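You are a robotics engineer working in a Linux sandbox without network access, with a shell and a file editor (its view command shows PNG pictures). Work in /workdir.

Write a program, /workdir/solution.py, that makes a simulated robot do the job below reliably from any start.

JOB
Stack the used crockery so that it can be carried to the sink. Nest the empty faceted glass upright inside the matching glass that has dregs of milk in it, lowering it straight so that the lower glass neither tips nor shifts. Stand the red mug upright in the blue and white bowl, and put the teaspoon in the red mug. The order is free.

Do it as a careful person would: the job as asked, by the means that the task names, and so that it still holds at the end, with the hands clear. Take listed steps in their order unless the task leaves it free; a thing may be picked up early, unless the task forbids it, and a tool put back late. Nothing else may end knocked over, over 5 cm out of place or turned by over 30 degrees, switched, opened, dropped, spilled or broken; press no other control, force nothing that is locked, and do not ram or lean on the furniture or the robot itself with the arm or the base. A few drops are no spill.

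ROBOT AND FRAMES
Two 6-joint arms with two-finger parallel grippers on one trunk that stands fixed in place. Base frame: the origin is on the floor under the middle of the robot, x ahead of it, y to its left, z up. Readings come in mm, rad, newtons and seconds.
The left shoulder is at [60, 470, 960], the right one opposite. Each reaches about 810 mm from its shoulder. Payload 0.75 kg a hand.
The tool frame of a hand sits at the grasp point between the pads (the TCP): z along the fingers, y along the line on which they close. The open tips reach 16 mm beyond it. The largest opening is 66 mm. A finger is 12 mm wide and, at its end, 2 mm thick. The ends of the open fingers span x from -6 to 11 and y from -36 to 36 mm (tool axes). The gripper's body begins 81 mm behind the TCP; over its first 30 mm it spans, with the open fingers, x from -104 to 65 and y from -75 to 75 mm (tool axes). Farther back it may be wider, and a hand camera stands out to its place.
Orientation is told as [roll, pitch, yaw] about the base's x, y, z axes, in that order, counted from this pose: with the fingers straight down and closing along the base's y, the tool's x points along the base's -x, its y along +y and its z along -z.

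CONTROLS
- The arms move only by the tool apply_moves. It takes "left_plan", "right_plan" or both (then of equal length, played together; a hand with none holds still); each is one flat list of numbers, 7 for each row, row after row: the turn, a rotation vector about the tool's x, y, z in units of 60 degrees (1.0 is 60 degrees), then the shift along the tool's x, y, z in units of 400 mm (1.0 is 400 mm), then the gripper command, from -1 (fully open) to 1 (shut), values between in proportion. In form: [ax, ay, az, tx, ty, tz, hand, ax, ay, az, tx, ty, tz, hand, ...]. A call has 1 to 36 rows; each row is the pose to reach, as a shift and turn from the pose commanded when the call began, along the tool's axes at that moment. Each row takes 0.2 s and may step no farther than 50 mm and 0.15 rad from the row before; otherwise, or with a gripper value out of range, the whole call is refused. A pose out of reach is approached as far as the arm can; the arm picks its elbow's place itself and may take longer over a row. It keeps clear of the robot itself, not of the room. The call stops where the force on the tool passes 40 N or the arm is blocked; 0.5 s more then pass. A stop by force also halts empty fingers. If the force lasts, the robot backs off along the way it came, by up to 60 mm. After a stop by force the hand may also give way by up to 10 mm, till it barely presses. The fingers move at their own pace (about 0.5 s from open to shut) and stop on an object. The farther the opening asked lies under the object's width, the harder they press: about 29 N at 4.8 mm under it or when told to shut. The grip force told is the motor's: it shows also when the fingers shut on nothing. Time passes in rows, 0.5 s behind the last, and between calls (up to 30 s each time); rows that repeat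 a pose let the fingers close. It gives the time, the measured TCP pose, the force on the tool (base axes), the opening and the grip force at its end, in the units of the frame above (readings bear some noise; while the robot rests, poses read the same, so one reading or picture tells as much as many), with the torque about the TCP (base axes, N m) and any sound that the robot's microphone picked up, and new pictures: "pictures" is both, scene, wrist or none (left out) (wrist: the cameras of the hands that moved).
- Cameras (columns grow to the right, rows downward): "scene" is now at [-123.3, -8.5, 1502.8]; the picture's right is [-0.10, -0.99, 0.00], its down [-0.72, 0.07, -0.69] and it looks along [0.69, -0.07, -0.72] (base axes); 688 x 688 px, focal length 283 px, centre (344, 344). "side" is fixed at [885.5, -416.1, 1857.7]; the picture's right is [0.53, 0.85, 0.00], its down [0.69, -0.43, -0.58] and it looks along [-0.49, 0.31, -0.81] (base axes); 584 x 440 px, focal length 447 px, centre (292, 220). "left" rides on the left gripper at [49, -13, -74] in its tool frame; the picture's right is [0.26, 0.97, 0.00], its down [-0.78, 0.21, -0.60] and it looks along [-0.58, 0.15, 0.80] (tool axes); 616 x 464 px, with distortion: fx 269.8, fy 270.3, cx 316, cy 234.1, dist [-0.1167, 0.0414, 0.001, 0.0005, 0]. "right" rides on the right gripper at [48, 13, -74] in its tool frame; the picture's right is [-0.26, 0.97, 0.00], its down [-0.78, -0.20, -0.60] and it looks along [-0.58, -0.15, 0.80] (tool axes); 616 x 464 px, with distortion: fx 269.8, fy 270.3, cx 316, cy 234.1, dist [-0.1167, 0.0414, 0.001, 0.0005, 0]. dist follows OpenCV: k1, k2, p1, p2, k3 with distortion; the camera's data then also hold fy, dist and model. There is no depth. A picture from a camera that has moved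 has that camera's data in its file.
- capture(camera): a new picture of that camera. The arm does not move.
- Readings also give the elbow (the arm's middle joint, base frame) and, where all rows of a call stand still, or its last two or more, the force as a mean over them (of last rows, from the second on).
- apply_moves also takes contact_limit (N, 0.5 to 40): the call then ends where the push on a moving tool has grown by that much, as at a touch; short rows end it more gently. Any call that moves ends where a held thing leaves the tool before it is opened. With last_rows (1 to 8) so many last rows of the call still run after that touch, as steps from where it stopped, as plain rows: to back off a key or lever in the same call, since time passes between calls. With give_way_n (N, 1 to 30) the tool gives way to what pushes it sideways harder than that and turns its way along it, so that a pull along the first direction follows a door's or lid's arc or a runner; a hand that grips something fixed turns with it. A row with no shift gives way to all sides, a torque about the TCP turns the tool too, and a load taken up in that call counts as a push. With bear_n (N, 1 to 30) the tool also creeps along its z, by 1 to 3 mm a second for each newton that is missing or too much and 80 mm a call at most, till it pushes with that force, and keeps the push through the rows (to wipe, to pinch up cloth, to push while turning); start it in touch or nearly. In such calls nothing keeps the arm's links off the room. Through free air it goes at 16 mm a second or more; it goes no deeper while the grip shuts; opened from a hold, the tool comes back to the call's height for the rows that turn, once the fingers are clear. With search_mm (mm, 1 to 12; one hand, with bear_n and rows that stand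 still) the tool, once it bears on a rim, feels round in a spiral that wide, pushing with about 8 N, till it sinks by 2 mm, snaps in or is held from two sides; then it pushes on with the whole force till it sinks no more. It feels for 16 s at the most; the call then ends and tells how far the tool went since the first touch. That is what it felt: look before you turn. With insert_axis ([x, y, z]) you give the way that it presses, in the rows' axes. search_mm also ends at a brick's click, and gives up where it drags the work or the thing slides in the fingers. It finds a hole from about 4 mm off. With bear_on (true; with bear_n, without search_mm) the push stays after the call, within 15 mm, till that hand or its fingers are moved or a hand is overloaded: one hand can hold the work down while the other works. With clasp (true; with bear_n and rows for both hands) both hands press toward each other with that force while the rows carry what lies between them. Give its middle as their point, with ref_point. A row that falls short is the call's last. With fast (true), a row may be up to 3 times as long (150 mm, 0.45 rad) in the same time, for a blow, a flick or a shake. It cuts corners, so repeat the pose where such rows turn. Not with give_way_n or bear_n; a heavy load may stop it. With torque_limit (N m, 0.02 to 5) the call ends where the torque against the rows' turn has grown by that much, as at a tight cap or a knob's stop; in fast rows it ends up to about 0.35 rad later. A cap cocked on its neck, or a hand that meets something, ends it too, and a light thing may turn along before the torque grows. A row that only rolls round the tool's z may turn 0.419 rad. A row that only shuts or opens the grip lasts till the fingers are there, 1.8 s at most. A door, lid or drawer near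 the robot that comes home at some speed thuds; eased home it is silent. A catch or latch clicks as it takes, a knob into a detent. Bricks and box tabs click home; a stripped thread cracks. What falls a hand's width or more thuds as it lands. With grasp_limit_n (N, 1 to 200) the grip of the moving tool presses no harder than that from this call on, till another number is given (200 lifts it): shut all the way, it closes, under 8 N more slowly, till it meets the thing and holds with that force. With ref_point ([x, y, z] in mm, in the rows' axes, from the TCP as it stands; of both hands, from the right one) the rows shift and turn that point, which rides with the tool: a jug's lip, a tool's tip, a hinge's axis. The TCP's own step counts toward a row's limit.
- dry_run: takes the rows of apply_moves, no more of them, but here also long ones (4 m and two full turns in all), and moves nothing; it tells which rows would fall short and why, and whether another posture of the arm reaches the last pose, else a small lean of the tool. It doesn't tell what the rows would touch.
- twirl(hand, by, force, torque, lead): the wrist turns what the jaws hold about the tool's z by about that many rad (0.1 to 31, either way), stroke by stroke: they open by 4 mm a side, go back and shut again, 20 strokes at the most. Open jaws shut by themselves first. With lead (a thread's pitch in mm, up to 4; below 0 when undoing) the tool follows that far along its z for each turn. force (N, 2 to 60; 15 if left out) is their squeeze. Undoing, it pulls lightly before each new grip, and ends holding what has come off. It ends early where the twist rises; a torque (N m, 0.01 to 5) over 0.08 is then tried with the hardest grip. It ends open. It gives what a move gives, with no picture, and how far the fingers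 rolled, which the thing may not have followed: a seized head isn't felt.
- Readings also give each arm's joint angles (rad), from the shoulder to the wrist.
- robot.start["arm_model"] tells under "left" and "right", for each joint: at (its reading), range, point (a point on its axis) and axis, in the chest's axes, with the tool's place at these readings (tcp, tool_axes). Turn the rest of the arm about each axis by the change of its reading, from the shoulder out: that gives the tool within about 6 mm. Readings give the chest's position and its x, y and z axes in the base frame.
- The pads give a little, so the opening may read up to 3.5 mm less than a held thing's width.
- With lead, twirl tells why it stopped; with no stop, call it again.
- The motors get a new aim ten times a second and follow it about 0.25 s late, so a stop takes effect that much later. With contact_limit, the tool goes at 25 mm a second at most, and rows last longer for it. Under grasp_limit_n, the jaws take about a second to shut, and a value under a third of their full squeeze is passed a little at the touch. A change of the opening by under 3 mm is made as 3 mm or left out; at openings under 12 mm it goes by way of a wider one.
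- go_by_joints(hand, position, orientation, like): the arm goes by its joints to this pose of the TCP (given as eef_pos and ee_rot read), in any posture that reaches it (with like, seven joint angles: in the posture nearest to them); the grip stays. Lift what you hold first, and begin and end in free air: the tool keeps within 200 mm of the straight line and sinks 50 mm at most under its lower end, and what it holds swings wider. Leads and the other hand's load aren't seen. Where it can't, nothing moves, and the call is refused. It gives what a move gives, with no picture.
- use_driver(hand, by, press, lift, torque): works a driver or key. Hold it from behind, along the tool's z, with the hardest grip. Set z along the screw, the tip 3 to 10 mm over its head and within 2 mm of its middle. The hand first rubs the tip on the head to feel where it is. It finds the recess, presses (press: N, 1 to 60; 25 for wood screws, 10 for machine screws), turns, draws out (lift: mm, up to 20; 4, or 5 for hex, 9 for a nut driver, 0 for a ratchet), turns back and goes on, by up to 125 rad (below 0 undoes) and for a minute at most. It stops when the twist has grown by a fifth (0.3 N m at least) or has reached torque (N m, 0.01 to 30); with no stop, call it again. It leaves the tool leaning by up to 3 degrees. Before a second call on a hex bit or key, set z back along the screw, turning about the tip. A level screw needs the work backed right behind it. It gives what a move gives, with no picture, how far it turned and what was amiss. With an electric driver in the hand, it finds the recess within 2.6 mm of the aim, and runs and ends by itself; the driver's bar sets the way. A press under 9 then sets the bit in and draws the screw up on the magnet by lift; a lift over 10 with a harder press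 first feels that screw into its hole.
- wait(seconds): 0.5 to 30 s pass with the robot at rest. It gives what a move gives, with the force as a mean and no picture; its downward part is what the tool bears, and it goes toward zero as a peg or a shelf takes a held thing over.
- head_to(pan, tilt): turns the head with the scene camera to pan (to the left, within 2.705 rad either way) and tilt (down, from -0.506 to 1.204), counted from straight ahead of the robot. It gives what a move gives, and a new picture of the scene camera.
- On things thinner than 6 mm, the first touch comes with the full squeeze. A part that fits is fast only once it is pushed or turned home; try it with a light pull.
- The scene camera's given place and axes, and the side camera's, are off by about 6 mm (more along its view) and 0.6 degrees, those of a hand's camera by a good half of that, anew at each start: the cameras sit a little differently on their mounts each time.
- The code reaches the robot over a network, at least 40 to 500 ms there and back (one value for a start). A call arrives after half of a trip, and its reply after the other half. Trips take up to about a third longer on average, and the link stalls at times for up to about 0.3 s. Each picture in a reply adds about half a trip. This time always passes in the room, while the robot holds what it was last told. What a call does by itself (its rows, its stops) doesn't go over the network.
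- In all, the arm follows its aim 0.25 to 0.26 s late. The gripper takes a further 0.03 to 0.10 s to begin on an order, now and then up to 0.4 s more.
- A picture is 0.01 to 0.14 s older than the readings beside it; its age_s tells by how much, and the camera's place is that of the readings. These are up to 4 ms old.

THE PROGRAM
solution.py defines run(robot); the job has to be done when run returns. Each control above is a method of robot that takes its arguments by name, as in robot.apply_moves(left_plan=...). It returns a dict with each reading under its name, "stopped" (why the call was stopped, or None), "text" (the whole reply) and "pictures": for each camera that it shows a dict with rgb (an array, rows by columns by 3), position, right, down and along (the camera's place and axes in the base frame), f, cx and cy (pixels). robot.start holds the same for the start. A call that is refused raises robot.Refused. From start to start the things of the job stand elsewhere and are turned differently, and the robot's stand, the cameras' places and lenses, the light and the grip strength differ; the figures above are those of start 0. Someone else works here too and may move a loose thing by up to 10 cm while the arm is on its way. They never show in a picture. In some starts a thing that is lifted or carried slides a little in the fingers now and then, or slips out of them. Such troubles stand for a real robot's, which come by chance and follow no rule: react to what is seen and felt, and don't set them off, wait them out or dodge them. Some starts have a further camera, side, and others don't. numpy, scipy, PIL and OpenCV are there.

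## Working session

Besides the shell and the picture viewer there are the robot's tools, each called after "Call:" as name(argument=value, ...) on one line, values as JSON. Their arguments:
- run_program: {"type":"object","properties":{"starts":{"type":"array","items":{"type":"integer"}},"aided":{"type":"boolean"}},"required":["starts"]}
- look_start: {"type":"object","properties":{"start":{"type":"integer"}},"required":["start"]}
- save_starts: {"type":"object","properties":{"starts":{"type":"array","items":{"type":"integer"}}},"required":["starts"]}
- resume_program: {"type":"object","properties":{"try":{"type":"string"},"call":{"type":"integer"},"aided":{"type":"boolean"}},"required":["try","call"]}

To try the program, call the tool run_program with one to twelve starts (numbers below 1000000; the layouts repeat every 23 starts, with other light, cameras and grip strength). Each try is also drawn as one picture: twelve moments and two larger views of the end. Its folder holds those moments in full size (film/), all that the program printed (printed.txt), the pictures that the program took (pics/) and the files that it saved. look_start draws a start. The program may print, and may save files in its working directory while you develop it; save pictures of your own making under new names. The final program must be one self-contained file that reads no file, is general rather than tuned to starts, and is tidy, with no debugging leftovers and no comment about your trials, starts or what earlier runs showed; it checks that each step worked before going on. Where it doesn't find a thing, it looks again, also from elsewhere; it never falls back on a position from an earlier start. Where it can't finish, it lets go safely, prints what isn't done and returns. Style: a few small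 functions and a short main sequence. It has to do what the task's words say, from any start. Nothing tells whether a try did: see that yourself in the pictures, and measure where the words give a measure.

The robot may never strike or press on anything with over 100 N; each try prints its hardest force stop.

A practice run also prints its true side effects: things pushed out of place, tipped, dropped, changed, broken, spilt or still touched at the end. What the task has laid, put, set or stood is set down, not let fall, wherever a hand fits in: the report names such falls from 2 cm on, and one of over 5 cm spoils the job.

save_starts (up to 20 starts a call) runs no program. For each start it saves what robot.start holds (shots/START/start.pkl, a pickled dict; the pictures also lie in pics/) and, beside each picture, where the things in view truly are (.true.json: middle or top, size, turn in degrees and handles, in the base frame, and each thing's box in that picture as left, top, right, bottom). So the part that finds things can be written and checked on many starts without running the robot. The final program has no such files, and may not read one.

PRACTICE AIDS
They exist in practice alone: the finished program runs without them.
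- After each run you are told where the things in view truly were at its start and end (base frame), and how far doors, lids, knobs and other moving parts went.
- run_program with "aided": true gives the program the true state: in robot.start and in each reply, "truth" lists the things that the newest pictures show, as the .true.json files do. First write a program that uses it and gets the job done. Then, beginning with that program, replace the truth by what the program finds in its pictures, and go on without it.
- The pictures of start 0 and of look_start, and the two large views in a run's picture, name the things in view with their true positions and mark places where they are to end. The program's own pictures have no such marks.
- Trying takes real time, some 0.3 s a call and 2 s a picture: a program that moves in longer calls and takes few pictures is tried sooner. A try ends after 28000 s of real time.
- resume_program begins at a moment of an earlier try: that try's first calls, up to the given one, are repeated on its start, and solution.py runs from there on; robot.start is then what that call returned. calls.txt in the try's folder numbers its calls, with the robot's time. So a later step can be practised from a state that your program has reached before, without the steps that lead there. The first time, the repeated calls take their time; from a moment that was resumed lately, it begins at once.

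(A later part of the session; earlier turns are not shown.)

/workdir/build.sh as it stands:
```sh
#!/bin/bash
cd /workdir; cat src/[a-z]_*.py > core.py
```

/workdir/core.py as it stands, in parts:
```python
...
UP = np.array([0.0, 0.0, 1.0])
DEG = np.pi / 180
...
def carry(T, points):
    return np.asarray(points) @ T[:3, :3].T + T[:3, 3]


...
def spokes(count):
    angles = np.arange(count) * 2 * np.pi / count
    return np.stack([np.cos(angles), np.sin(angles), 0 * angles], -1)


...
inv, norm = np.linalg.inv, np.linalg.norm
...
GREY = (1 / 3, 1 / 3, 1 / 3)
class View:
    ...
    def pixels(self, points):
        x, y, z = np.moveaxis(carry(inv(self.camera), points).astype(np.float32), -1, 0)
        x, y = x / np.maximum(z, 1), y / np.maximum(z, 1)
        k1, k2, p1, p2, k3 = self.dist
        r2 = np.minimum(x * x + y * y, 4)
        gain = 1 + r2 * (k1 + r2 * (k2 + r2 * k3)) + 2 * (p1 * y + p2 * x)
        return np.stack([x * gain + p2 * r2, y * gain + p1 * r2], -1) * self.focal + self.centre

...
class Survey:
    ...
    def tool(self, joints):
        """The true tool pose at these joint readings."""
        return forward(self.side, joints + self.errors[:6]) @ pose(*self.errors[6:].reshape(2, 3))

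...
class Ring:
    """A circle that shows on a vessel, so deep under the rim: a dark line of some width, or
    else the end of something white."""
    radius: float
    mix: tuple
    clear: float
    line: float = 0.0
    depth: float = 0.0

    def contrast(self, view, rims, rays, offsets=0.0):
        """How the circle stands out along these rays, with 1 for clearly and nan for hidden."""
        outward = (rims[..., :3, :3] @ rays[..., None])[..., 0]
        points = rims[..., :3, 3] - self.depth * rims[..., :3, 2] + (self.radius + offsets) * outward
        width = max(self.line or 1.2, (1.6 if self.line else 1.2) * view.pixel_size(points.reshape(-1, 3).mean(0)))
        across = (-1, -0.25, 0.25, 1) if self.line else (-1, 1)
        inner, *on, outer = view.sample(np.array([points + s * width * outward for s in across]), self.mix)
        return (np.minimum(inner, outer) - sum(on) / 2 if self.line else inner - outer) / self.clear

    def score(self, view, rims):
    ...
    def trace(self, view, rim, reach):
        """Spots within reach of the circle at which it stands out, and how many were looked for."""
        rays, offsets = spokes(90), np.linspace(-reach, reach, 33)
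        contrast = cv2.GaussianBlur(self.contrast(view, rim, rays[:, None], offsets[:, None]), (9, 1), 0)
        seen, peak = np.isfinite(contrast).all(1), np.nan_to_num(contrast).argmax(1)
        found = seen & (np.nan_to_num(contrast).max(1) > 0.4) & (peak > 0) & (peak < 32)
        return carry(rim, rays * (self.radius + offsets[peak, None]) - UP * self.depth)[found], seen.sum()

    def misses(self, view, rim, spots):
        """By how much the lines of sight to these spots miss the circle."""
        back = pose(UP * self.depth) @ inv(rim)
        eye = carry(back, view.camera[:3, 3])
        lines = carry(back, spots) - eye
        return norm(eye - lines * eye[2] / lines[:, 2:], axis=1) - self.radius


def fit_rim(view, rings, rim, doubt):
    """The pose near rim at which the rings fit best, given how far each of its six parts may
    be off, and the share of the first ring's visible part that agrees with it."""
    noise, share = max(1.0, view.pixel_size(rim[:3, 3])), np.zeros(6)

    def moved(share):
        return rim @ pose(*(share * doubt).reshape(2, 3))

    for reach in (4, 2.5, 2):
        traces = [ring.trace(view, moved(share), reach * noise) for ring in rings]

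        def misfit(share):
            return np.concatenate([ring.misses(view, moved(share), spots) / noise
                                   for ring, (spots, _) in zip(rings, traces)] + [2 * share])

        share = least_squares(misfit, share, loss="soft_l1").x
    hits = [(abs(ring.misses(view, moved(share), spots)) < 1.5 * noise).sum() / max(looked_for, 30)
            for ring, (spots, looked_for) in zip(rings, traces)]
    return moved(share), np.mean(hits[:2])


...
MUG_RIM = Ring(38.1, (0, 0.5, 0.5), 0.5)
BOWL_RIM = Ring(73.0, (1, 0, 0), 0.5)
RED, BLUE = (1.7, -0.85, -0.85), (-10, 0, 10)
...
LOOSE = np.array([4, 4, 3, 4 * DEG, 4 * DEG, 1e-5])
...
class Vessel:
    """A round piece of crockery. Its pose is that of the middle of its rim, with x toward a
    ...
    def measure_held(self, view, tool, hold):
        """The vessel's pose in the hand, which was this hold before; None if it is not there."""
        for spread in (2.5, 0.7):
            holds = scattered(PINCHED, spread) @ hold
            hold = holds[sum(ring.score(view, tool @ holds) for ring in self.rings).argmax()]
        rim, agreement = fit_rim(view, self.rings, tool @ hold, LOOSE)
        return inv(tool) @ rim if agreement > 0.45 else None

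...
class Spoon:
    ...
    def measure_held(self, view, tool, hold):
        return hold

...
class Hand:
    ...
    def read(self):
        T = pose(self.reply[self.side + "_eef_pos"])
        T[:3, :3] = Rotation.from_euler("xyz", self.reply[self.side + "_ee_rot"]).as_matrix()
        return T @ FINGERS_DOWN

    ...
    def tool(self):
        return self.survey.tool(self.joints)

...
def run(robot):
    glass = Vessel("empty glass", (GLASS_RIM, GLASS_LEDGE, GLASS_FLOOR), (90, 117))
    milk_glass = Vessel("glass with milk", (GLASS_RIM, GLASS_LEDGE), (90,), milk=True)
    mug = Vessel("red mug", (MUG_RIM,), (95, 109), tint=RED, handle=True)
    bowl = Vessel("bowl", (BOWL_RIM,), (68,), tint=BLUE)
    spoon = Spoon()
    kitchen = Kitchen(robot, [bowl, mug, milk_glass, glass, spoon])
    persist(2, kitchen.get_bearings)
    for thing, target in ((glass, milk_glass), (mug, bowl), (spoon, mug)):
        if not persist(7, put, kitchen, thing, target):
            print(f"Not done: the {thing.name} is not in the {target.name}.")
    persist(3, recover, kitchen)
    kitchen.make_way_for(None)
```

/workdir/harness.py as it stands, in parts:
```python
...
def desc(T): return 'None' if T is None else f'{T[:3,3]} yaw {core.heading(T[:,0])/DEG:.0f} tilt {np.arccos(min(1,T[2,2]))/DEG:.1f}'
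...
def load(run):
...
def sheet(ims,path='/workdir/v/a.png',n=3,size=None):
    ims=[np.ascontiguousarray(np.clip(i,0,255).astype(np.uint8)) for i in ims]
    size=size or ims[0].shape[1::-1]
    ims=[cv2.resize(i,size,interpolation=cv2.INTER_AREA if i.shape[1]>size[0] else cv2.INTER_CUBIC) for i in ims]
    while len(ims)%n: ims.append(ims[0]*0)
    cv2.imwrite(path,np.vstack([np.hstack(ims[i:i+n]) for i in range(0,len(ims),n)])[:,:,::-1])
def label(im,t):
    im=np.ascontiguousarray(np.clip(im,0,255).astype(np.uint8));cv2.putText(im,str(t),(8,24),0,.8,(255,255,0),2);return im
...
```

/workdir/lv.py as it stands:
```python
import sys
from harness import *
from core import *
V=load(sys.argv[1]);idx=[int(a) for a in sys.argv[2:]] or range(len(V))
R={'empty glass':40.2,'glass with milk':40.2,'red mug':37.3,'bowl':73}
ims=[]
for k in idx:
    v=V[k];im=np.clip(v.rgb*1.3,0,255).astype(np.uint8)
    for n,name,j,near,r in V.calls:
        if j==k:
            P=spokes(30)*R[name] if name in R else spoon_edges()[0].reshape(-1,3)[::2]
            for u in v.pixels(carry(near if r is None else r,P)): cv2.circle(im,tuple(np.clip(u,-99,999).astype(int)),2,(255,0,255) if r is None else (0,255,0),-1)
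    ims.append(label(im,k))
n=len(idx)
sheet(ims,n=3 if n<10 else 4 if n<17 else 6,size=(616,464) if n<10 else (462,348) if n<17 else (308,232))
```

View /workdir/v/a.png

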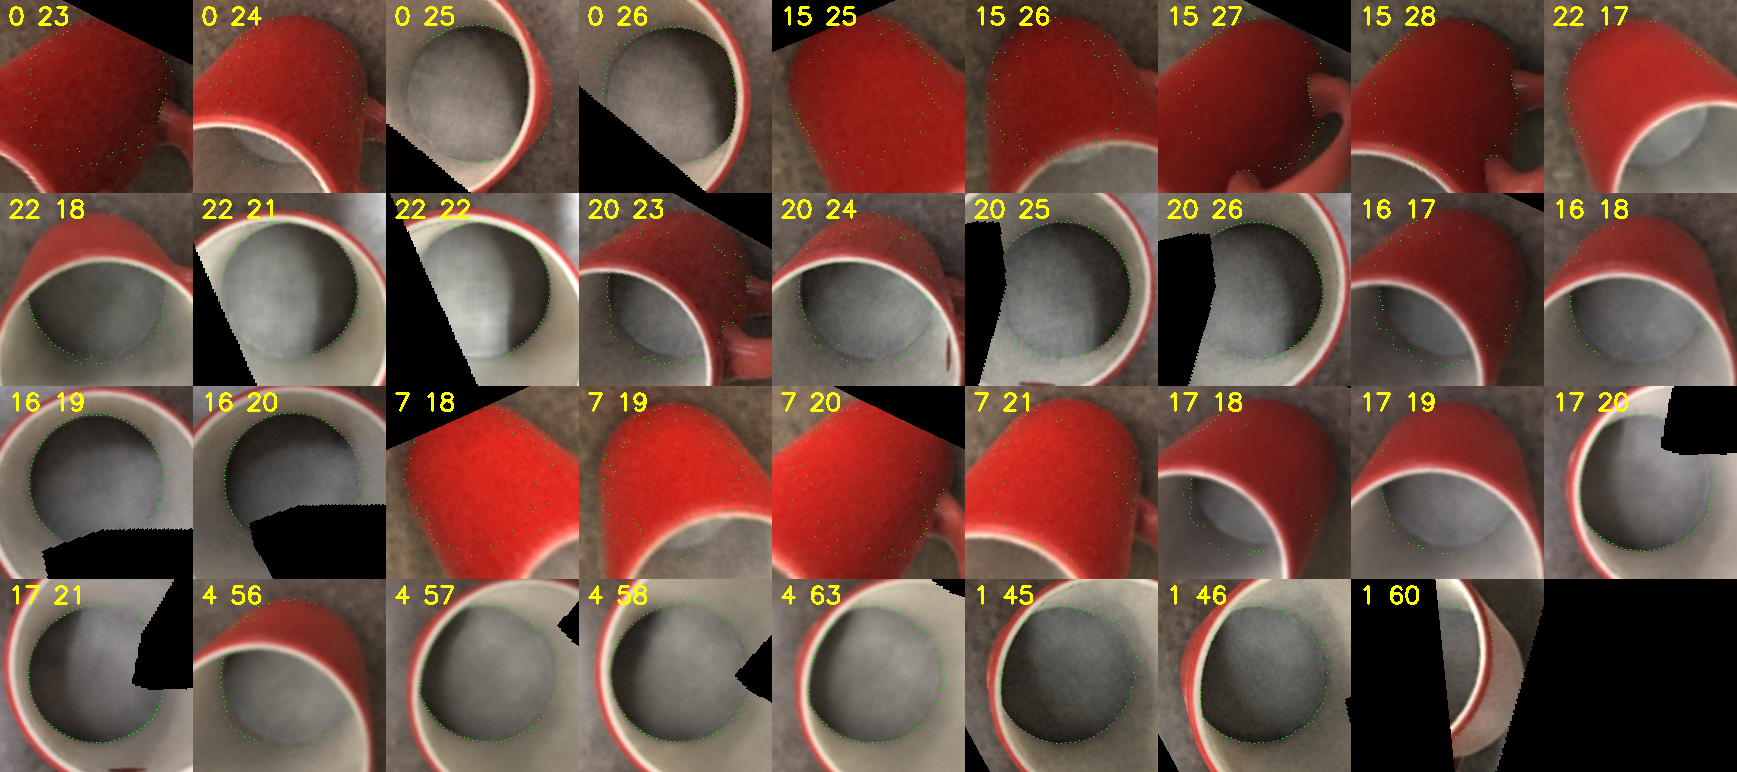

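```bash
cd /workdir; for s in 20 16 7; do echo == $s; grep -A16 "PLAN.*red mug" runs/012_start$s/printed.txt | grep -E "HELD|bowl|lower|let go|IS_IN|PLAN" | cut -c1-260 | head -12; done
python3 - <<'E'
import re
p='src/c_find.py';s=open(p).read()
s=s.replace('''    """A circle that shows on a vessel, so deep under the rim: a dark line of some width, or
    else the end of something white."""''','''    """A circle that shows on a vessel, so deep under the rim: a dark line of some width, or
    else a step in brightness. One behind opaque walls shows only through a mouth of some radius."""''')
s=s.replace('''    depth: float = 0.0

    def contrast''','''    depth: float = 0.0
    mouth: float = 0.0

    def contrast''')
s=s.replace('''        return (np.minimum(inner, outer) - sum(on) / 2 if self.line else inner - outer) / self.clear
''','''        contrast = (np.minimum(inner, outer) - sum(on) / 2 if self.line else inner - outer) / self.clear
        if self.mouth:
            eye = view.camera[:3, 3] - rims[..., :3, 3]
            height = (eye * rims[..., :3, 2]).sum(-1, keepdims=True)
            entry = eye + (points - view.camera[:3, 3]) * height / (height + self.depth)
            contrast = np.where(norm(entry, axis=-1) < self.mouth, contrast, np.nan)
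        return contrast
''')
s=s.replace('''    hits = [(abs(ring.misses(view, moved(share), spots)) < 1.5 * noise).sum() / max(looked_for, 30)
            for ring, (spots, looked_for) in zip(rings, traces)]
    return moved(share), np.mean(hits[:2])
''','''    hits = sum((abs(ring.misses(view, moved(share), spots)) < 1.5 * noise).sum()
               for ring, (spots, _) in zip(rings[:2], traces))
    return moved(share), hits / max(sum(looked_for for _, looked_for in traces[:2]), 30)
''')
s=s.replace("and the share of the first ring's visible part that agrees with it.","and the share of what shows of the first two rings that agrees with it.")
s=s.replace('''BOWL_RIM =''','''MUG_FLOOR = Ring(33.4, GREY, -0.15, depth=87, mouth=34)
BOWL_RIM =''')
open(p,'w').write(s)
p='src/g_job.py';s=open(p).read()
s=s.replace('(MUG_RIM,)','(MUG_RIM, MUG_FLOOR)')
open(p,'w').write(s)
E
./build.sh
cat > t39.py <<'E'
import sys
from harness import *
from core import *
data=[]
for run in ('012_start0','012_start15','012_start22','012_start20','012_start16','012_start7','011_start17','010_start4','010_start1','011_start0','011_start20','011_start22'):
    L=load(run)
    cs=[c for c in L.calls if c[0]=='measure' and c[1]=='red mug' and c[4] is not None and c[4][2,3]<1021]
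    for c in cs[:4]:
        k=c[2];v=L[k];T=c[4]
        spots,n=MUG_FLOOR.trace(v,T,3)
        if len(spots)>20: data.append((v,T,spots,MUG_RIM.trace(v,T,2)[0]))
def res(p): return np.concatenate([Ring(p[0],GREY,1,depth=p[1]).misses(v,T,s) for v,T,s,_ in data])
f=least_squares(res,[33,88],loss='soft_l1',f_scale=.5);print(len(data),f.x,np.percentile(abs(f.fun),[50,75,90]))
for v,T,s,r in data:
    print(len(s),carry(inv(T),v.camera[:3,3]),np.median(MUG_FLOOR.misses(v,T,s)).round(2),fit_rim(v,(MUG_RIM,MUG_FLOOR),T,LOOSE)[0][:3,2]/DEG)
E
python3 t39.py
```

```text
== 20
PLAN t200 red mug left tilt 30 [-0.7  0.3  1.5 -0.5  1.1 -2.1]  [-0.4 -0.5  0.9  0.8 -0.2 -0.5] [ 0.   0.4 -0.1] 14
   lower c103 left -1.6 gap 28.1 off [0.7 0.8] 24:24.0/5 .. 14:14.6/6 11:10.5/5 8:7.8/6 5:5.3/6 2:2.6/5 -1:-1.6/5
 v27 c106 HELD red mug: a=1.00 [ 438.8   99.2 1021.3] yaw 93 tilt 4.5 hold [  7.  -37.1   0.3] chg [-1.8  1.   0.5  0.9 -3.7 -0.8] | err [-0.9  0.2 -1.2] true yaw 95.0 tilt 1
 v22 c106 bowl: a=1.00 [390.4 280.3 988. ] yaw 0 tilt 0.0 d [ 1.  -0.4  0. ] | err [-1.6  0.3  0. ] true yaw 170.0 tilt 0
 v28 c108 HELD red mug: a=1.00 [ 389.9  273.5 1105.7] yaw 90 tilt 0.5 hold [  7.  -37.1   0.3] chg [-0.1  0.1 -0.   0.   0.4  0. ] | err [-0.4  3.5  1.2] true yaw 91.0 tilt 5
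  MOVED? v28 bowl False sum -0.9 seen 2 at [-1  1]
   lower c123 left 9.6 gap 5.1 off [0.3 0.1] 77:75.0/3 .. 18:16.5/3 14:13.1/4 11:11.1/7 8:10.3/11 5:9.6/16 10:9.6/-0
  let go 5.1 [ 390.7  274.1 1028. ] yaw 90 tilt 1.0
 v29 c129 bowl: a=0.99 [391.8 278.7 988. ] yaw 0 tilt 0.0 d [ 1.4 -1.6 -0. ] | err [-0.2 -0.3  0. ] true yaw 172.0 tilt 0
  IS_IN v29 red mug True 1.0 [ 390.7  275.8 1031. ] yaw 92 tilt 1.6 [('facet', 471, -396, 992, 0), ('facet', 471, -396, 965, 0), ('mug', 392, 289, 980, 5), ('cerea', 392, 279, 954, 0), ('teasp', 344, 8, 927, 0)]
== 16
PLAN t127 red mug left tilt 30 [-0.6  0.3  1.4 -0.4  1.  -2.4]  [-1.6 -0.2  0.6  3.6 -2.  -1.1] [-0.8 -0.1  0.1] 14
   lower c87 left -0.2 gap 27.9 off [-0.1  0.7] 22:21.5/6 .. 17:14.6/6 14:11.1/6 11:8.9/7 8:6.3/6 5:3.5/6 2:-0.2/6
 v21 c90 HELD red mug: a=1.00 [ 472.   115.6 1023.9] yaw 5 tilt 2.0 hold [  5.3 -37.    2.1] chg [-2.8  1.1  1.1 -1.   1.6 -0.8] | err [ 6.7 -0.1  0.4] true yaw 10.0 tilt 2
 v16 c90 bowl: a=1.00 [459.9 280.6 988. ] yaw -0 tilt 0.0 d [ 0.6 -0.6 -0. ] | err [ 4.9 -0.4  0. ] true yaw -153.0 tilt 0
 v22 c92 HELD red mug: a=1.00 [ 453.3  278.5 1103.1] yaw 15 tilt 0.5 hold [  5.4 -36.8   2.1] chg [ 0.1  0.2 -0.  -0.3 -0.5 -0.1] | err [ 7.2 -0.   0.6] true yaw 20.0 tilt 0
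  MOVED? v22 bowl False sum -1.5 seen 4 at [ 6 -5]
   lower c110 left 6.3 gap 4.8 off [-0.6  0.8] 88:73.1/4 .. 15:12.3/4 12:10.4/6 9:9.1/6 6:8.1/9 3:7.0/12 9:6.3/-0
  let go 4.8 [ 452.9  279.9 1025.3] yaw 15 tilt 2.3
 v23 c116 bowl: a=0.85 [460.2 280.5 988. ] yaw -0 tilt 0.0 d [ 0.3 -0.1 -0. ] | err [ 5.2 -0.5  0. ] true yaw -153.0 tilt 0
  IS_IN v23 red mug True 1.0 [ 450.3  280.2 1028.4] yaw 16 tilt 3.6 [('facet', 588, -373, 994, 1), ('facet', 588, -373, 965, 0), ('mug', 467, 286, 980, 5), ('cerea', 455, 281, 954, 0), ('teasp', 359, 71, 927, 0)]
== 7
PLAN t157 red mug left tilt 50 [-0.7  0.6  1.  -0.4  0.6 -2.7]  [-0.3 -0.   0.3  0.9  1.6  0. ] [-0.2 -0.3 -0.8] 10
   lower c101 left 3.2 gap 28.0 off [ 0.3 -0.8] 26:20.7/8 .. 12:7.7/7 9:4.5/7 6:3.9/11 3:3.8/11 -0:3.4/14 8:3.2/-1
 v24 c104 HELD red mug: a=1.00 [ 555.1   -6.  1021.4] yaw 73 tilt 2.3 hold [  5.3 -36.6   5.4] chg [-2.7  1.5  0.1 -0.5  2.  -0.4] | err [-2.7  3.3  2.9] true yaw 74.0 tilt 6
 v17 c104 bowl: a=0.68 [473.3 250.8 988. ] yaw -0 tilt 0.0 d [ 4.5 -0.3 -0. ] | err [-1.7 -0.2  0. ] true yaw -109.0 tilt 0
 v25 c106 HELD red mug: a=1.00 [ 470.5  244.3 1107.2] yaw 60 tilt 0.2 hold [  5.3 -36.6   5.3] chg [-0.   0.1 -0.1 -0.2  0.2 -0.2] | err [-2.3  1.9  3.7] true yaw 61.0 tilt 4
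  MOVED? v25 bowl False sum 0.0 seen 0 at [-6 -6]
   lower c121 left 10.0 gap 5.2 off [-0.4 -1.1] 79:74.3/4 .. 18:17.5/5 14:14.6/6 11:13.1/9 8:12.0/9 5:10.8/10 11:10.0/-0
  let go 5.2 [ 469.6  244.  1028.4] yaw 60 tilt 0.9
 v26 c127 bowl: a=0.88 [473.9 248.4 988. ] yaw -0 tilt 0.0 d [ 0.6 -2.4  0. ] | err [-3.1 -0.6  0. ] true yaw -107.0 tilt 0
  IS_IN v26 red mug True 1.0 [ 460.2  248.2 1031.2] yaw 60 tilt 7.8 [('facet', 448, -395, 996, 1), ('facet', 448, -395, 965, 0), ('mug', 482, 260, 981, 10), ('cerea', 477, 249, 954, 0), ('teasp', 440, -92, 927, 0)]
24 [33.7 83.6] [0.5 0.9 1.4]
28 [  5.2  50.3 167.2] 0.75 [-0.8  0.5 57.3]
38 [ -3.6  42.3 125.7] 1.41 [-0.6  0.7 57.3]
27 [-83.9 -11.4 186.2] 1.12 [-1.7 -0.8 57.3]
36 [-39.1  13.  165.4] 0.56 [ 0.1 -0.  57.3]
31 [-38.7  14.  122.8] 0.38 [ 0.3  0.2 57.3]
25 [-84.4  20.9 187.3] 0.94 [-2.  -0.3 57.3]
72 [  4.7  27.1 172.2] 0.75 [ 0.4  0.2 57.3]
65 [  4.7  28.  131.3] 0.56 [ 0.5  0.  57.3]
68 [-23.2  -3.  173.7] 0.19 [-0.   0.3 57.3]
57 [-25.2  -0.9 128.2] 0.56 [ 0.2  0.2 57.3]
23 [-107.5   20.6  183. ] 1.88 [-2.1 -0.2 57.3]
37 [ -9.3 -44.6 179.3] 0.75 [-1.  -0.  57.3]
69 [  8.9 -28.6 135.4] 0.56 [ 0.2  0.1 57.3]
40 [-20.1 -41.1 168.8] 1.12 [-1.5 -0.4 57.3]
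38 [  2.7 -36.1 127. ] 0.19 [-0.7 -0.1 57.3]
37 [-17.2 -45.  176.1] 1.12 [-1.7 -0.2 57.3]
47 [-13.6 -45.8 170.2] 0.94 [-0.9  0.2 57.3]
34 [-12.3 -46.  117.4] 0.94 [-1.5 -0.1 57.3]
25 [ 18.   49.2 173.8] 1.69 [-0.5  0.5 57.3]
51 [  4.2  31.9 130.8] 0.94 [ 0.4  0.2 57.3]
28 [-72.8   7.9 191.5] 0.66 [-1.6 -0.3 57.3]
53 [-16.8  33.7 172.1] 1.12 [-0.8 -0.1 57.3]
44 [-17.7  34.7 128.5] 0.94 [-0.8 -0.1 57.3]
35 [-69.5   1.4 187.9] 0.94 [-1.  -0.3 57.3]
```

```bash
cd /workdir; sed -i 's/MUG_FLOOR = Ring(33.4, GREY, -0.15, depth=87, mouth=34)/MUG_FLOOR = Ring(33.7, GREY, -0.15, depth=84.5, mouth=34)/' src/c_find.py; ./build.sh
cat > t38.py <<'E'
import sys
from harness import *
from core import *
ims=[]
mug=Vessel("red mug", (MUG_RIM,MUG_FLOOR), (95, 109), tint=RED, handle=True)
for run in ('012_start0','012_start15','012_start22','012_start20','012_start16','012_start7','011_start17','011_start0','011_start20','011_start22','010_start4','010_start1'):
    L=load(run)
    for n,c in enumerate([c for c in L.calls if c[0]=='held' and c[1]=='red mug'][:2]):
        k=c[2];v=L[k]
        h=mug.measure_held(v,v.tool,inv(v.tool)@c[3]);T=None if h is None else v.tool@h
        tr=[t for t in v.truth if t['name']=='mug' and t['centre'][0]<700]
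        print(run,k,'old',desc(c[4]),'new',desc(T),'true',tr and tr[0]['tilt'],None if T is None or not tr else carry(T,(19,0,-47.5))-tr[0]['centre'])
        if n or T is None: continue
        im=np.clip(v.rgb*1.2,0,255).astype(np.uint8)
        for P,col in ((spokes(40)*38.1,(0,255,0)),(spokes(40)*33.7-UP*84.5,(0,0,255))):
            for u in v.pixels(carry(T,P)): cv2.circle(im,tuple(np.clip(u,-99,999).astype(int)),1,col,-1)
        ims.append(label(im,f"{run} {k}"))
sheet(ims,n=4,size=(462,348))
E
python3 t38.py
```

```text
012_start0 27 old [ 536.5   -9.7 1022.3] yaw 81 tilt 1.5 new [ 530.9   -6.4 1024.4] yaw 80 tilt 8.6 true 7 [-3.4  0.9  2.2]
012_start0 28 old [ 455.1  221.2 1101.3] yaw 105 tilt 0.8 new [ 451.4  221.2 1101.8] yaw 105 tilt 6.1 true 7 [-1.5  3.2  0.5]
012_start15 31 old [ 562.6  -10.6 1022.8] yaw 105 tilt 1.7 new [ 558.8   -6.4 1024.5] yaw 103 tilt 7.7 true 7 [ 3.5  1.6 -0.1]
012_start15 32 old [ 460.   288.8 1099.2] yaw 105 tilt 1.3 new [ 457.2  292.  1100.1] yaw 104 tilt 7.5 true 8 [1.8 1.5 1.5]
012_start22 23 old [ 459.2 -114.7 1021.4] yaw 95 tilt 3.4 new [ 459.5 -118.7 1021.9] yaw 99 tilt 4.2 true 7 [-5.2  3.3  0.6]
012_start22 24 old [ 389.5  119.2 1098.7] yaw 60 tilt 2.0 new [ 388.7  117.  1099.2] yaw 61 tilt 5.2 true 8 [-6.7  1.8  0.4]
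012_start20 27 old [ 438.8   99.2 1021.3] yaw 93 tilt 4.5 new [ 437.9  101.4 1022.6] yaw 92 tilt 0.4 true 1 [-1.2  2.2  0.1]
012_start20 28 old [ 389.9  273.5 1105.7] yaw 90 tilt 0.5 new [ 389.4  275.6 1106.7] yaw 90 tilt 4.7 true 5 [-1.2  1.7  0.8]
012_start16 21 old [ 472.   115.6 1023.9] yaw 5 tilt 2.0 new [ 471.9  115.4 1024. ] yaw 4 tilt 1.5 true 2 [ 5.7 -2.7  0.1]
012_start16 22 old [ 453.3  278.5 1103.1] yaw 15 tilt 0.5 new [ 453.1  278.5 1103.2] yaw 14 tilt 0.3 true 0 [ 7.4 -1.8  0.7]
012_start7 24 old [ 555.1   -6.  1021.4] yaw 73 tilt 2.3 new [ 553.4   -4.4 1021.7] yaw 74 tilt 5.5 true 6 [-3.2  0.5  1.9]
012_start7 25 old [ 470.5  244.3 1107.2] yaw 60 tilt 0.2 new [ 469.6  245.9 1107.6] yaw 60 tilt 3.4 true 4 [-2.4  0.7  3.3]
011_start17 22 old [ 512.2   91.9 1021.3] yaw -76 tilt 1.4 new [ 511.8   92.6 1023.3] yaw -76 tilt 1.7 true 2 [-1.1 -0.3  0.8]
011_start17 23 old [ 458.7  272.5 1109.9] yaw -105 tilt 0.8 new [ 458.9  273.2 1111.4] yaw -105 tilt 2.9 true 3 [-2.4 -1.2  0.2]
011_start0 41 old [ 534.    -5.4 1015.3] yaw 81 tilt 3.5 new [ 532.7   -2.9 1016.3] yaw 82 tilt 2.1 true 2 [-2.2  3.2 -0.9]
011_start0 42 old [ 451.6  306.1 1112.2] yaw 60 tilt 1.2 new [ 451.7  308.6 1113.2] yaw 62 tilt 5.6 true 6 [-1.8  2.8 -1.9]
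011_start20 27 old [ 441.4   93.8 1024.3] yaw 88 tilt 1.1 new [ 441.3   94.  1025.1] yaw 87 tilt 2.0 true 3 [ 1.7 -0.3  0.9]
011_start20 28 old [ 436.6  251.8 1107.5] yaw 75 tilt 0.3 new [ 436.5  252.1 1108.6] yaw 73 tilt 1.6 true 2 [ 2.7 -0.4  2.1]
011_start22 24 old [ 458.4 -117.3 1020.1] yaw 97 tilt 3.5 new [ 456.6 -119.7 1021.3] yaw 98 tilt 1.8 true 2 [-5.   4.4  0.4]
011_start22 25 old [ 442.9    6.3 1112.5] yaw 120 tilt 0.1 new [ 442.2    3.1 1113.6] yaw 120 tilt 5.0 true 4 [-6.6  3.6  0.8]
010_start4 65 old [ 394.7   22.5 1024.2] yaw -67 tilt 2.5 new [ 394.8   23.5 1023.9] yaw -68 tilt 1.4 true 2 [ 4.9  0.6 -0. ]
010_start4 66 old [ 394.6   22.5 1024.4] yaw -67 tilt 2.4 new [ 394.8   23.5 1023.9] yaw -67 tilt 1.5 true 2 [ 5.3  0.8 -0.1]
010_start1 47 old [ 411.5  227.5 1023.9] yaw -94 tilt 1.1 new [ 412.3  227.6 1024. ] yaw -90 tilt 2.7 true 2 [-0.9  0.8  0.6]
010_start1 48 old [ 411.6  227.5 1023.8] yaw -94 tilt 1.2 new [ 412.3  227.7 1024.1] yaw -94 tilt 2.7 true 2 [-2.3  0.9  0.8]
```

View /workdir/v/a.png

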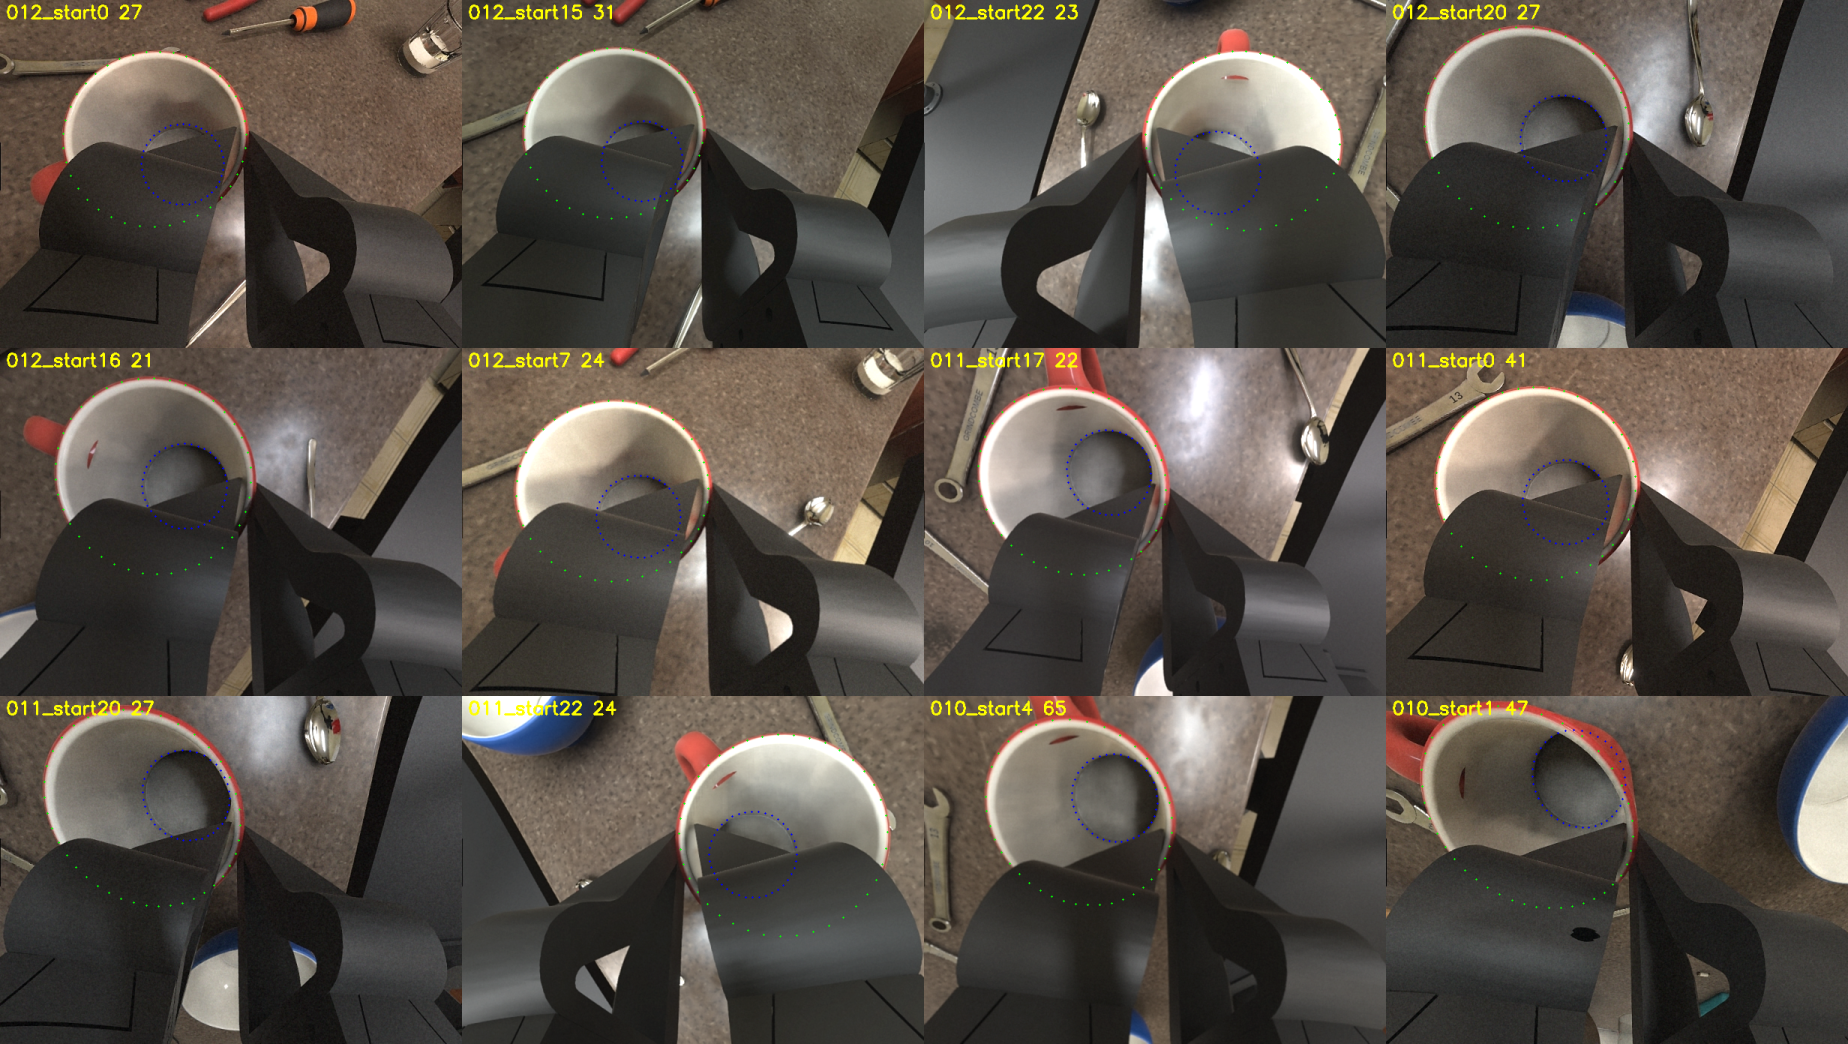

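```bash
cd /workdir; sed -n 79,125p runs/012_start15/printed.txt | cut -c1-250; for s in 0 7 20 22 16; do echo == $s; grep -A40 "PLAN.*teaspoon" runs/012_start$s/printed.txt | grep -E "lower|let go|IS_IN|PLAN|Trouble" | cut -c1-290; done
```

```text
 v37 c181 teaspoon: a=0.90 [440.1  85.1 920. ] yaw 99 tilt 0.0 d [-1.1  2.7  0. ] | err [2.1 0.1 0. ] true yaw 98.0 tilt 0
  located teaspoon [440.1  85.1 920. ] yaw 99 tilt 0.0 | err [2.1 0.1 0. ] true yaw 98.0 tilt 0
PLAN t323 teaspoon right tilt -45 [ 0.7  0.8  1.   0.7  1.  -1.3] relay [-0.7 -0.1  0.4  1.5  0.7  0.1] [-1.   0.1  0.3] 47
 v38 c184 teaspoon: a=0.84 [437.1  84.3 920. ] yaw 98 tilt 0.0 d [ 2.1 -0.2  0. ] | err [-0.9 -0.7  0. ] true yaw 98.0 tilt 0
 v39 c186 teaspoon: a=0.95 [437.4  86.4 920. ] yaw 99 tilt 0.0 d [0.3 2.  0. ] | err [-0.6  1.4  0. ] true yaw 98.0 tilt 0
  located teaspoon [437.4  86.4 920. ] yaw 99 tilt 0.0 | err [-0.6  1.4  0. ] true yaw 98.0 tilt 0
 v40 c188 teaspoon: a=0.85 [435.7  88.4 920. ] yaw 98 tilt 0.0 d [-1.8  2.   0. ] | err [-2.3  3.4  0. ] true yaw 98.0 tilt 0
 v41 c190 teaspoon: a=0.69 [436.4  83.6 920. ] yaw 98 tilt 0.0 d [ 0.8 -4.8  0. ] | err [-1.6 -1.4  0. ] true yaw 98.0 tilt 0
   lower c203 left 9.0 gap 28.9 off [ 2.5 -0.6] 23:32.0/7 .. 2:12.0/7 -1:9.2/10 -4:9.0/13 -7:9.0/15 -10:8.9/16 -1:9.0/5
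 v42 c206 HELD teaspoon: a=0.69 [439.8  83.4 940.8] yaw 97 tilt 0.7 hold [-27.2   0.   53.2] chg [0. 0. 0. 0. 0. 0.] | err [-0.2 -2.6 -0.2] true yaw 99.0 tilt 1
  carried c207 t379 lowest 14 off [-1.5 -1.2] [ 1.1  0.7  1.  -0.6  0.8  0.8]
   lower c213 left 8.6 gap 8.2 off [-0.5  0.6] 13:16.8/6 .. 9:8.6/6 6:8.5/7 3:8.5/8 9:8.6/1
  let go 8.2 [486.5 100.9 920.8] yaw 30 tilt 0.2
 v43 c220 red mug: a=0.21 None  | err [-41.8  30.3   3.3] true yaw 104.0 tilt 9
 v43 c220 red mug: a=0.26 None  | err [126.2 105.3   3.3] true yaw 104.0 tilt 9
 v43 c220 red mug: a=0.20 None  | err [126.2  55.8   3.3] true yaw 104.0 tilt 9
overview red mug [array([468., 301.]), array([ 573., -181.]), array([ 571., -239.])]
 v44 c224 red mug: a=1.00 [ 452.9  290.2 1035.9] yaw 0 tilt 4.7 d [-3.8  2.  20.9] | err [-6.7  5.7  8.4] true yaw 104.0 tilt 9
 v45 c226 red mug: a=1.00 [ 455.3  289.2 1030.8] yaw 0 tilt 5.4 d [ 2.5 -1.  -5.1] | err [-4.3  4.7  3.3] true yaw 104.0 tilt 9
  located red mug [ 455.3  289.2 1030.8] yaw 104 tilt 5.4 | err [-4.3  4.7  3.3] true yaw 104.0 tilt 9
  IS_IN v45 teaspoon False 1.0 [487. 100. 920.] yaw 30 tilt 0.0 False
 v46 c228 teaspoon: a=0.87 [491.7 103.6 920. ] yaw 32 tilt 0.0 d [ 2.2 -3.4  0. ] | err [ 1.7 -0.4  0. ] true yaw 32.0 tilt 0
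 v47 c230 teaspoon: a=0.85 [493.1 103.5 920. ] yaw 33 tilt 0.0 d [ 1.4 -0.1  0. ] | err [ 3.1 -0.5  0. ] true yaw 32.0 tilt 0
  located teaspoon [493.1 103.5 920. ] yaw 33 tilt 0.0 | err [ 3.1 -0.5  0. ] true yaw 32.0 tilt 0
PLAN t428 teaspoon left tilt -30 [-1.   0.7  0.9  0.6  1.5 -1.6]  [ 1.1 -0.2  0.1 -2.7 -0.3 -2.7] [-0.5  0.1  1.7] 45
 v48 c232 teaspoon: a=0.92 [492.9 103.2 920. ] yaw 33 tilt 0.0 d [-0.2 -0.3  0. ] | err [ 2.9 -0.8  0. ] true yaw 32.0 tilt 0
 v49 c234 teaspoon: a=0.80 [493.8 103.3 920. ] yaw 33 tilt 0.0 d [0.9 0.2 0. ] | err [ 3.8 -0.7  0. ] true yaw 32.0 tilt 0
   lower c246 left 7.1 gap 27.9 off [1.4 0.5] 32:30.3/7 .. 14:10.1/6 11:7.6/6 8:7.3/9 5:7.1/16 2:7.0/17 10:7.1/5
 v50 c249 HELD teaspoon: a=0.80 [494.7 104.4 938.4] yaw 33 tilt 0.9 hold [-37.3   0.   41.4] chg [0. 0. 0. 0. 0. 0.] | err [ 4.7 -0.6  0.4] true yaw 33.0 tilt 0
 v45 c249 red mug: a=1.00 [ 456.1  288.7 1031.5] yaw 104 tilt 5.1 d [ 0.8 -0.5  0.7] | err [-3.5  4.2  4. ] true yaw 104.0 tilt 9
  carried c251 t463 lowest 135 off [1.5 0. ] [-0.3 -0.   1.3 -0.2  1.3 -2.6]
 v51 c252 HELD teaspoon: a=1.00 [ 468.6  277.8 1120.7] yaw 135 tilt 66.1 hold [-37.3   0.   41.4] chg [0. 0. 0. 0. 0. 0.] | err [-13.4  13.8  10.7] true yaw -37.0 tilt 97
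  MOVED? v51 red mug False sum -8.0 seen 10 at [-3 -2]
   lower c268 left 27.1 gap 7.8 off [-3.2  0.2] 119:110.0/11 .. 47:40.7/5 39:34.0/6 31:28.0/7 25:27.2/10 19:26.6/13 30:27.1/-8
  let go 7.8 [ 465.   277.5 1024.8] yaw 134 tilt 67.1
 v52 c274 red mug: a=1.00 [ 446.2  287.6 1035.2] yaw 104 tilt 7.9 d [-9.9 -1.1  3.8] | err [-10.1   4.3   6.7] true yaw 100.0 tilt 13
  IS_IN v52 teaspoon False 1.0 [ 467.1  277.8 1005.8] yaw 135 tilt 66.0 False
 v53 c276 red mug: a=0.34 None  | err [-77.1  40.8   6.7] true yaw 100.0 tilt 13
 v53 c276 red mug: a=0.22 None  | err [117.9 133.8   6.7] true yaw 100.0 tilt 13
overview red mug [array([479., 301.]), array([ 571., -239.]), array([ 573., -181.])]
 v55 c283 red mug: a=0.23 None  | err [ 113.4 -626.9  -13.5] true yaw 100.0 tilt 13
 v55 c283 red mug: a=0.20 None  | err [ 191.4 -509.9  -13.5] true yaw 100.0 tilt 13
 v55 c283 red mug: a=0.26 None  | err [ 146.4 -562.4  -13.5] true yaw 100.0 tilt 13
 v56 c285 red mug: a=0.27 None  | err [ 148.5 -549.7  -13.5] true yaw 100.0 tilt 13
 v56 c285 red mug: a=0.16 None  | err [ 159.  -495.7  -13.5] true yaw 100.0 tilt 13
 v56 c285 red mug: a=0.27 None  | err [ 211.5 -539.2  -13.5] true yaw 100.0 tilt 13
 v58 c289 red mug: a=0.24 None  | err [ 103.2 -515.3  -13.5] true yaw 100.0 tilt 13
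== 0
PLAN t309 teaspoon left tilt 20 [-0.8  0.7  0.9 -0.2  1.2 -2.5] relay [-0.8  0.4 -0.4  2.   0.7  1.7] [-0.8 -0.1 -0.1] 42
   lower c165 left 8.1 gap 27.6 off [0.3 1. ] 34:26.8/5 .. 21:11.3/6 18:8.6/5 15:8.3/12 12:8.3/14 9:8.3/15 17:8.1/-2
   lower c178 left 7.5 gap 7.4 off [0.  1.4] 16:17.2/6 .. 12:11.3/2 9:9.7/5 6:8.0/6 3:7.5/16 -0:7.4/20 5:7.5/9
  let go 7.4 [487.  401.5 919.6] yaw 30 tilt 0.3
  IS_IN v38 teaspoon False 1.0 [487. 400. 920.] yaw 30 tilt 0.0 False
PLAN t393 teaspoon left tilt 5 [-0.2  0.2  1.7 -0.1  1.3 -0.7]  [-0.8  0.4 -0.5  2.   0.7  1.7] [-0.9 -0.1  0.2] 58
   lower c206 left 7.1 gap 27.7 off [-0.1 -0.5] 27:29.3/6 .. 8:10.7/7 6:7.6/6 3:7.0/14 -0:6.9/19 -3:6.9/21 5:7.1/4
   lower c234 left 1.2 gap 8.2 off [-0.1  4.6] 119:112.8/6 .. 7:13.8/5 4:11.7/6 1:8.7/5 -2:5.4/6 -5:3.0/5 -8:1.2/8
  let go 8.2 [457.1 234.2 998.1] yaw -130 tilt 66.2
  IS_IN v45 teaspoon False 0.99 [ 455.9  230.7 1004.9] yaw -135 tilt 66.0 False
  IS_IN v47 teaspoon True 0.97 [ 455.9  230.7 1004.9] yaw -135 tilt 66.0 [('facet', 541, -402, 997, 1), ('facet', 541, -402, 965, 0), ('mug', 451, 239, 980, 10), ('cerea', 455, 228, 954, 0), ('teasp', 456, 231, 999, 66)]
== 7
PLAN t267 teaspoon right tilt 25 [0.8 0.5 1.3 0.2 0.9 2.5] relay [-1.4  0.1 -0.2  3.6  1.5  1.7] [-0.8 -0.6  1.2] 26
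   lower c158 left 6.8 gap 27.6 off [-0.6  0.3] 23:29.1/6 .. 2:8.3/7 -1:6.6/12 -4:6.6/13 -7:6.7/18 -10:6.6/14 -1:6.8/1
   lower c170 left 7.6 gap 7.6 off [0.7 0.4] 8:14.1/3 .. 5:9.3/3 2:7.9/7 -1:7.4/8 3:7.6/1
  let go 7.6 [447.8 -99.5 919.5] yaw -90 tilt 0.3
  IS_IN v37 teaspoon False 1.0 [ 447. -100.  920.] yaw -90 tilt 0.0 False
PLAN t372 teaspoon left tilt -40 [-0.8  0.7  1.  -0.6  0.9  1. ]  [-0.4  0.1 -0.3  1.   1.9 -0.1] [-0.7 -0.5  0.8] 43
   lower c202 left 8.9 gap 28.4 off [ 1.  -0.9] 34:32.1/8 .. 14:12.2/7 11:9.2/6 8:8.8/13 4:8.8/15 1:8.7/14 10:8.9/3
   lower c230 left 1.0 gap 8.0 off [-0.9  1.9] 127:113.1/13 .. 24:13.8/5 20:10.7/6 17:8.6/7 14:5.4/6 11:3.1/6 8:1.0/7
  let go 8.0 [ 471.9  253.1 1001.9] yaw -162 tilt 75.6
  IS_IN v44 teaspoon True 0.98 [ 472.   251.9 1008.9] yaw -165 tilt 75.0 [('facet', 448, -395, 996, 1), ('facet', 448, -395, 965, 0), ('mug', 482, 260, 981, 10), ('cerea', 477, 249, 954, 0), ('teasp', 480, 255, 999, 67)]
== 20
PLAN t301 teaspoon right tilt -25 [ 0.8  0.5  1.4  0.4  1.1 -1.2] relay [-1.7  0.2 -0.7  3.4 -2.5 -1.7] [-0.4  0.5  0. ] 41
   lower c158 left 6.9 gap 27.6 off [-0.6  0.5] 16:30.2/7 .. -4:11.2/5 -7:8.1/6 -10:6.9/10 -13:6.9/17 -15:6.8/17 -8:6.9/3
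   lower c171 left 6.8 gap 8.1 off [1.3 0. ] 15:15.8/6 .. 11:12.3/4 8:10.9/5 5:6.8/4 2:6.7/8 -1:6.8/12 5:6.8/5
  let go 8.1 [377.4 -50.  919.1] yaw -30 tilt 0.5
  IS_IN v40 teaspoon False 1.0 [376. -50. 920.] yaw -30 tilt 0.0 False
PLAN t424 teaspoon left tilt -25 [-1.2  0.5  1.3  0.3  1.  -0.8]  [-0.5  0.2 -0.2  0.8  0.3 -0.3] [-0.4  0.5  0.1] 45
   lower c202 left 7.9 gap 28.1 off [0.  0.7] 27:27.2/5 .. 10:9.6/5 7:7.9/8 4:7.9/12 1:7.8/17 -2:7.8/18 7:7.9/1
   lower c232 left 0.6 gap 8.3 off [-3.6  0. ] 120:109.4/7 .. 16:10.9/3 13:8.9/4 10:6.1/4 7:4.7/4 4:1.8/5 1:0.6/8
  let go 8.3 [385.2 259.8 995.6] yaw 71 tilt 66.4
  IS_IN v47 teaspoon True 0.97 [ 387.4  260.5 1003.1] yaw 75 tilt 66.0 [('facet', 471, -396, 992, 0), ('facet', 471, -396, 965, 0), ('mug', 392, 289, 980, 5), ('cerea', 392, 279, 954, 0), ('teasp', 387, 265, 999, 61)]
== 22
PLAN t230 teaspoon right tilt -5 [ 0.8  0.2  1.7  0.2  1.2 -1.1]  [ 2.2  0.2 -0.1 -4.3  0.   3.2] [-0.6 -0.2  1.1] 40
   lower c155 left 7.4 gap 28.1 off [-1.2 -0.5] 28:30.5/7 .. 6:9.0/7 3:7.2/12 0:7.2/21 -3:7.2/23 -6:7.3/26 3:7.4/5
   lower c180 left 17.2 gap 8.2 off [-2.4 -4. ] 135:110.3/8 .. 38:32.4/2 31:27.3/3 25:23.8/4 20:21.8/4 15:19.9/5 21:17.2/-2
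  let go 8.2 [ 394.5  124.1 1014.7] yaw -137 tilt 76.4
  IS_IN v38 teaspoon True 0.96 [ 396.5  126.8 1005.4] yaw -135 tilt 75.0 [('facet', 408, -407, 993, 0), ('facet', 408, -407, 965, 0), ('mug', 404, 136, 980, 6), ('cerea', 399, 123, 954, 0), ('teasp', 408, 126, 999, 65)]
== 16
PLAN t206 teaspoon left tilt -5 [-0.9  0.7  1.  -0.1  1.4  0.1]  [-1.5  0.3 -0.2  3.5 -1.6 -1. ] [-0.3  0.   0.5] 33
   lower c141 left 7.3 gap 27.6 off [0.1 0.8] 25:23.2/6 .. 13:11.4/7 10:7.9/6 7:6.9/15 4:7.0/17 1:7.0/16 9:7.3/-3
   lower c166 left 0.7 gap 8.2 off [1.  0.8] 96:108.0/6 .. 8:16.8/5 4:13.2/5 1:10.4/5 -1:7.0/5 -4:3.8/6 -7:0.7/6
  let go 8.2 [ 464.5  284.  1000.2] yaw -165 tilt 74.5
  IS_IN v32 teaspoon True 0.97 [ 464.   283.4 1007.5] yaw -165 tilt 75.0 [('facet', 588, -373, 994, 1), ('facet', 588, -373, 965, 0), ('mug', 467, 286, 980, 5), ('cerea', 455, 281, 954, 0), ('teasp', 464, 285, 1000, 66)]
```

```bash
cd /workdir; python3 lv.py 012_start15 42 43 44 50 51 52 53 54 55
```

```text
(no output)
```

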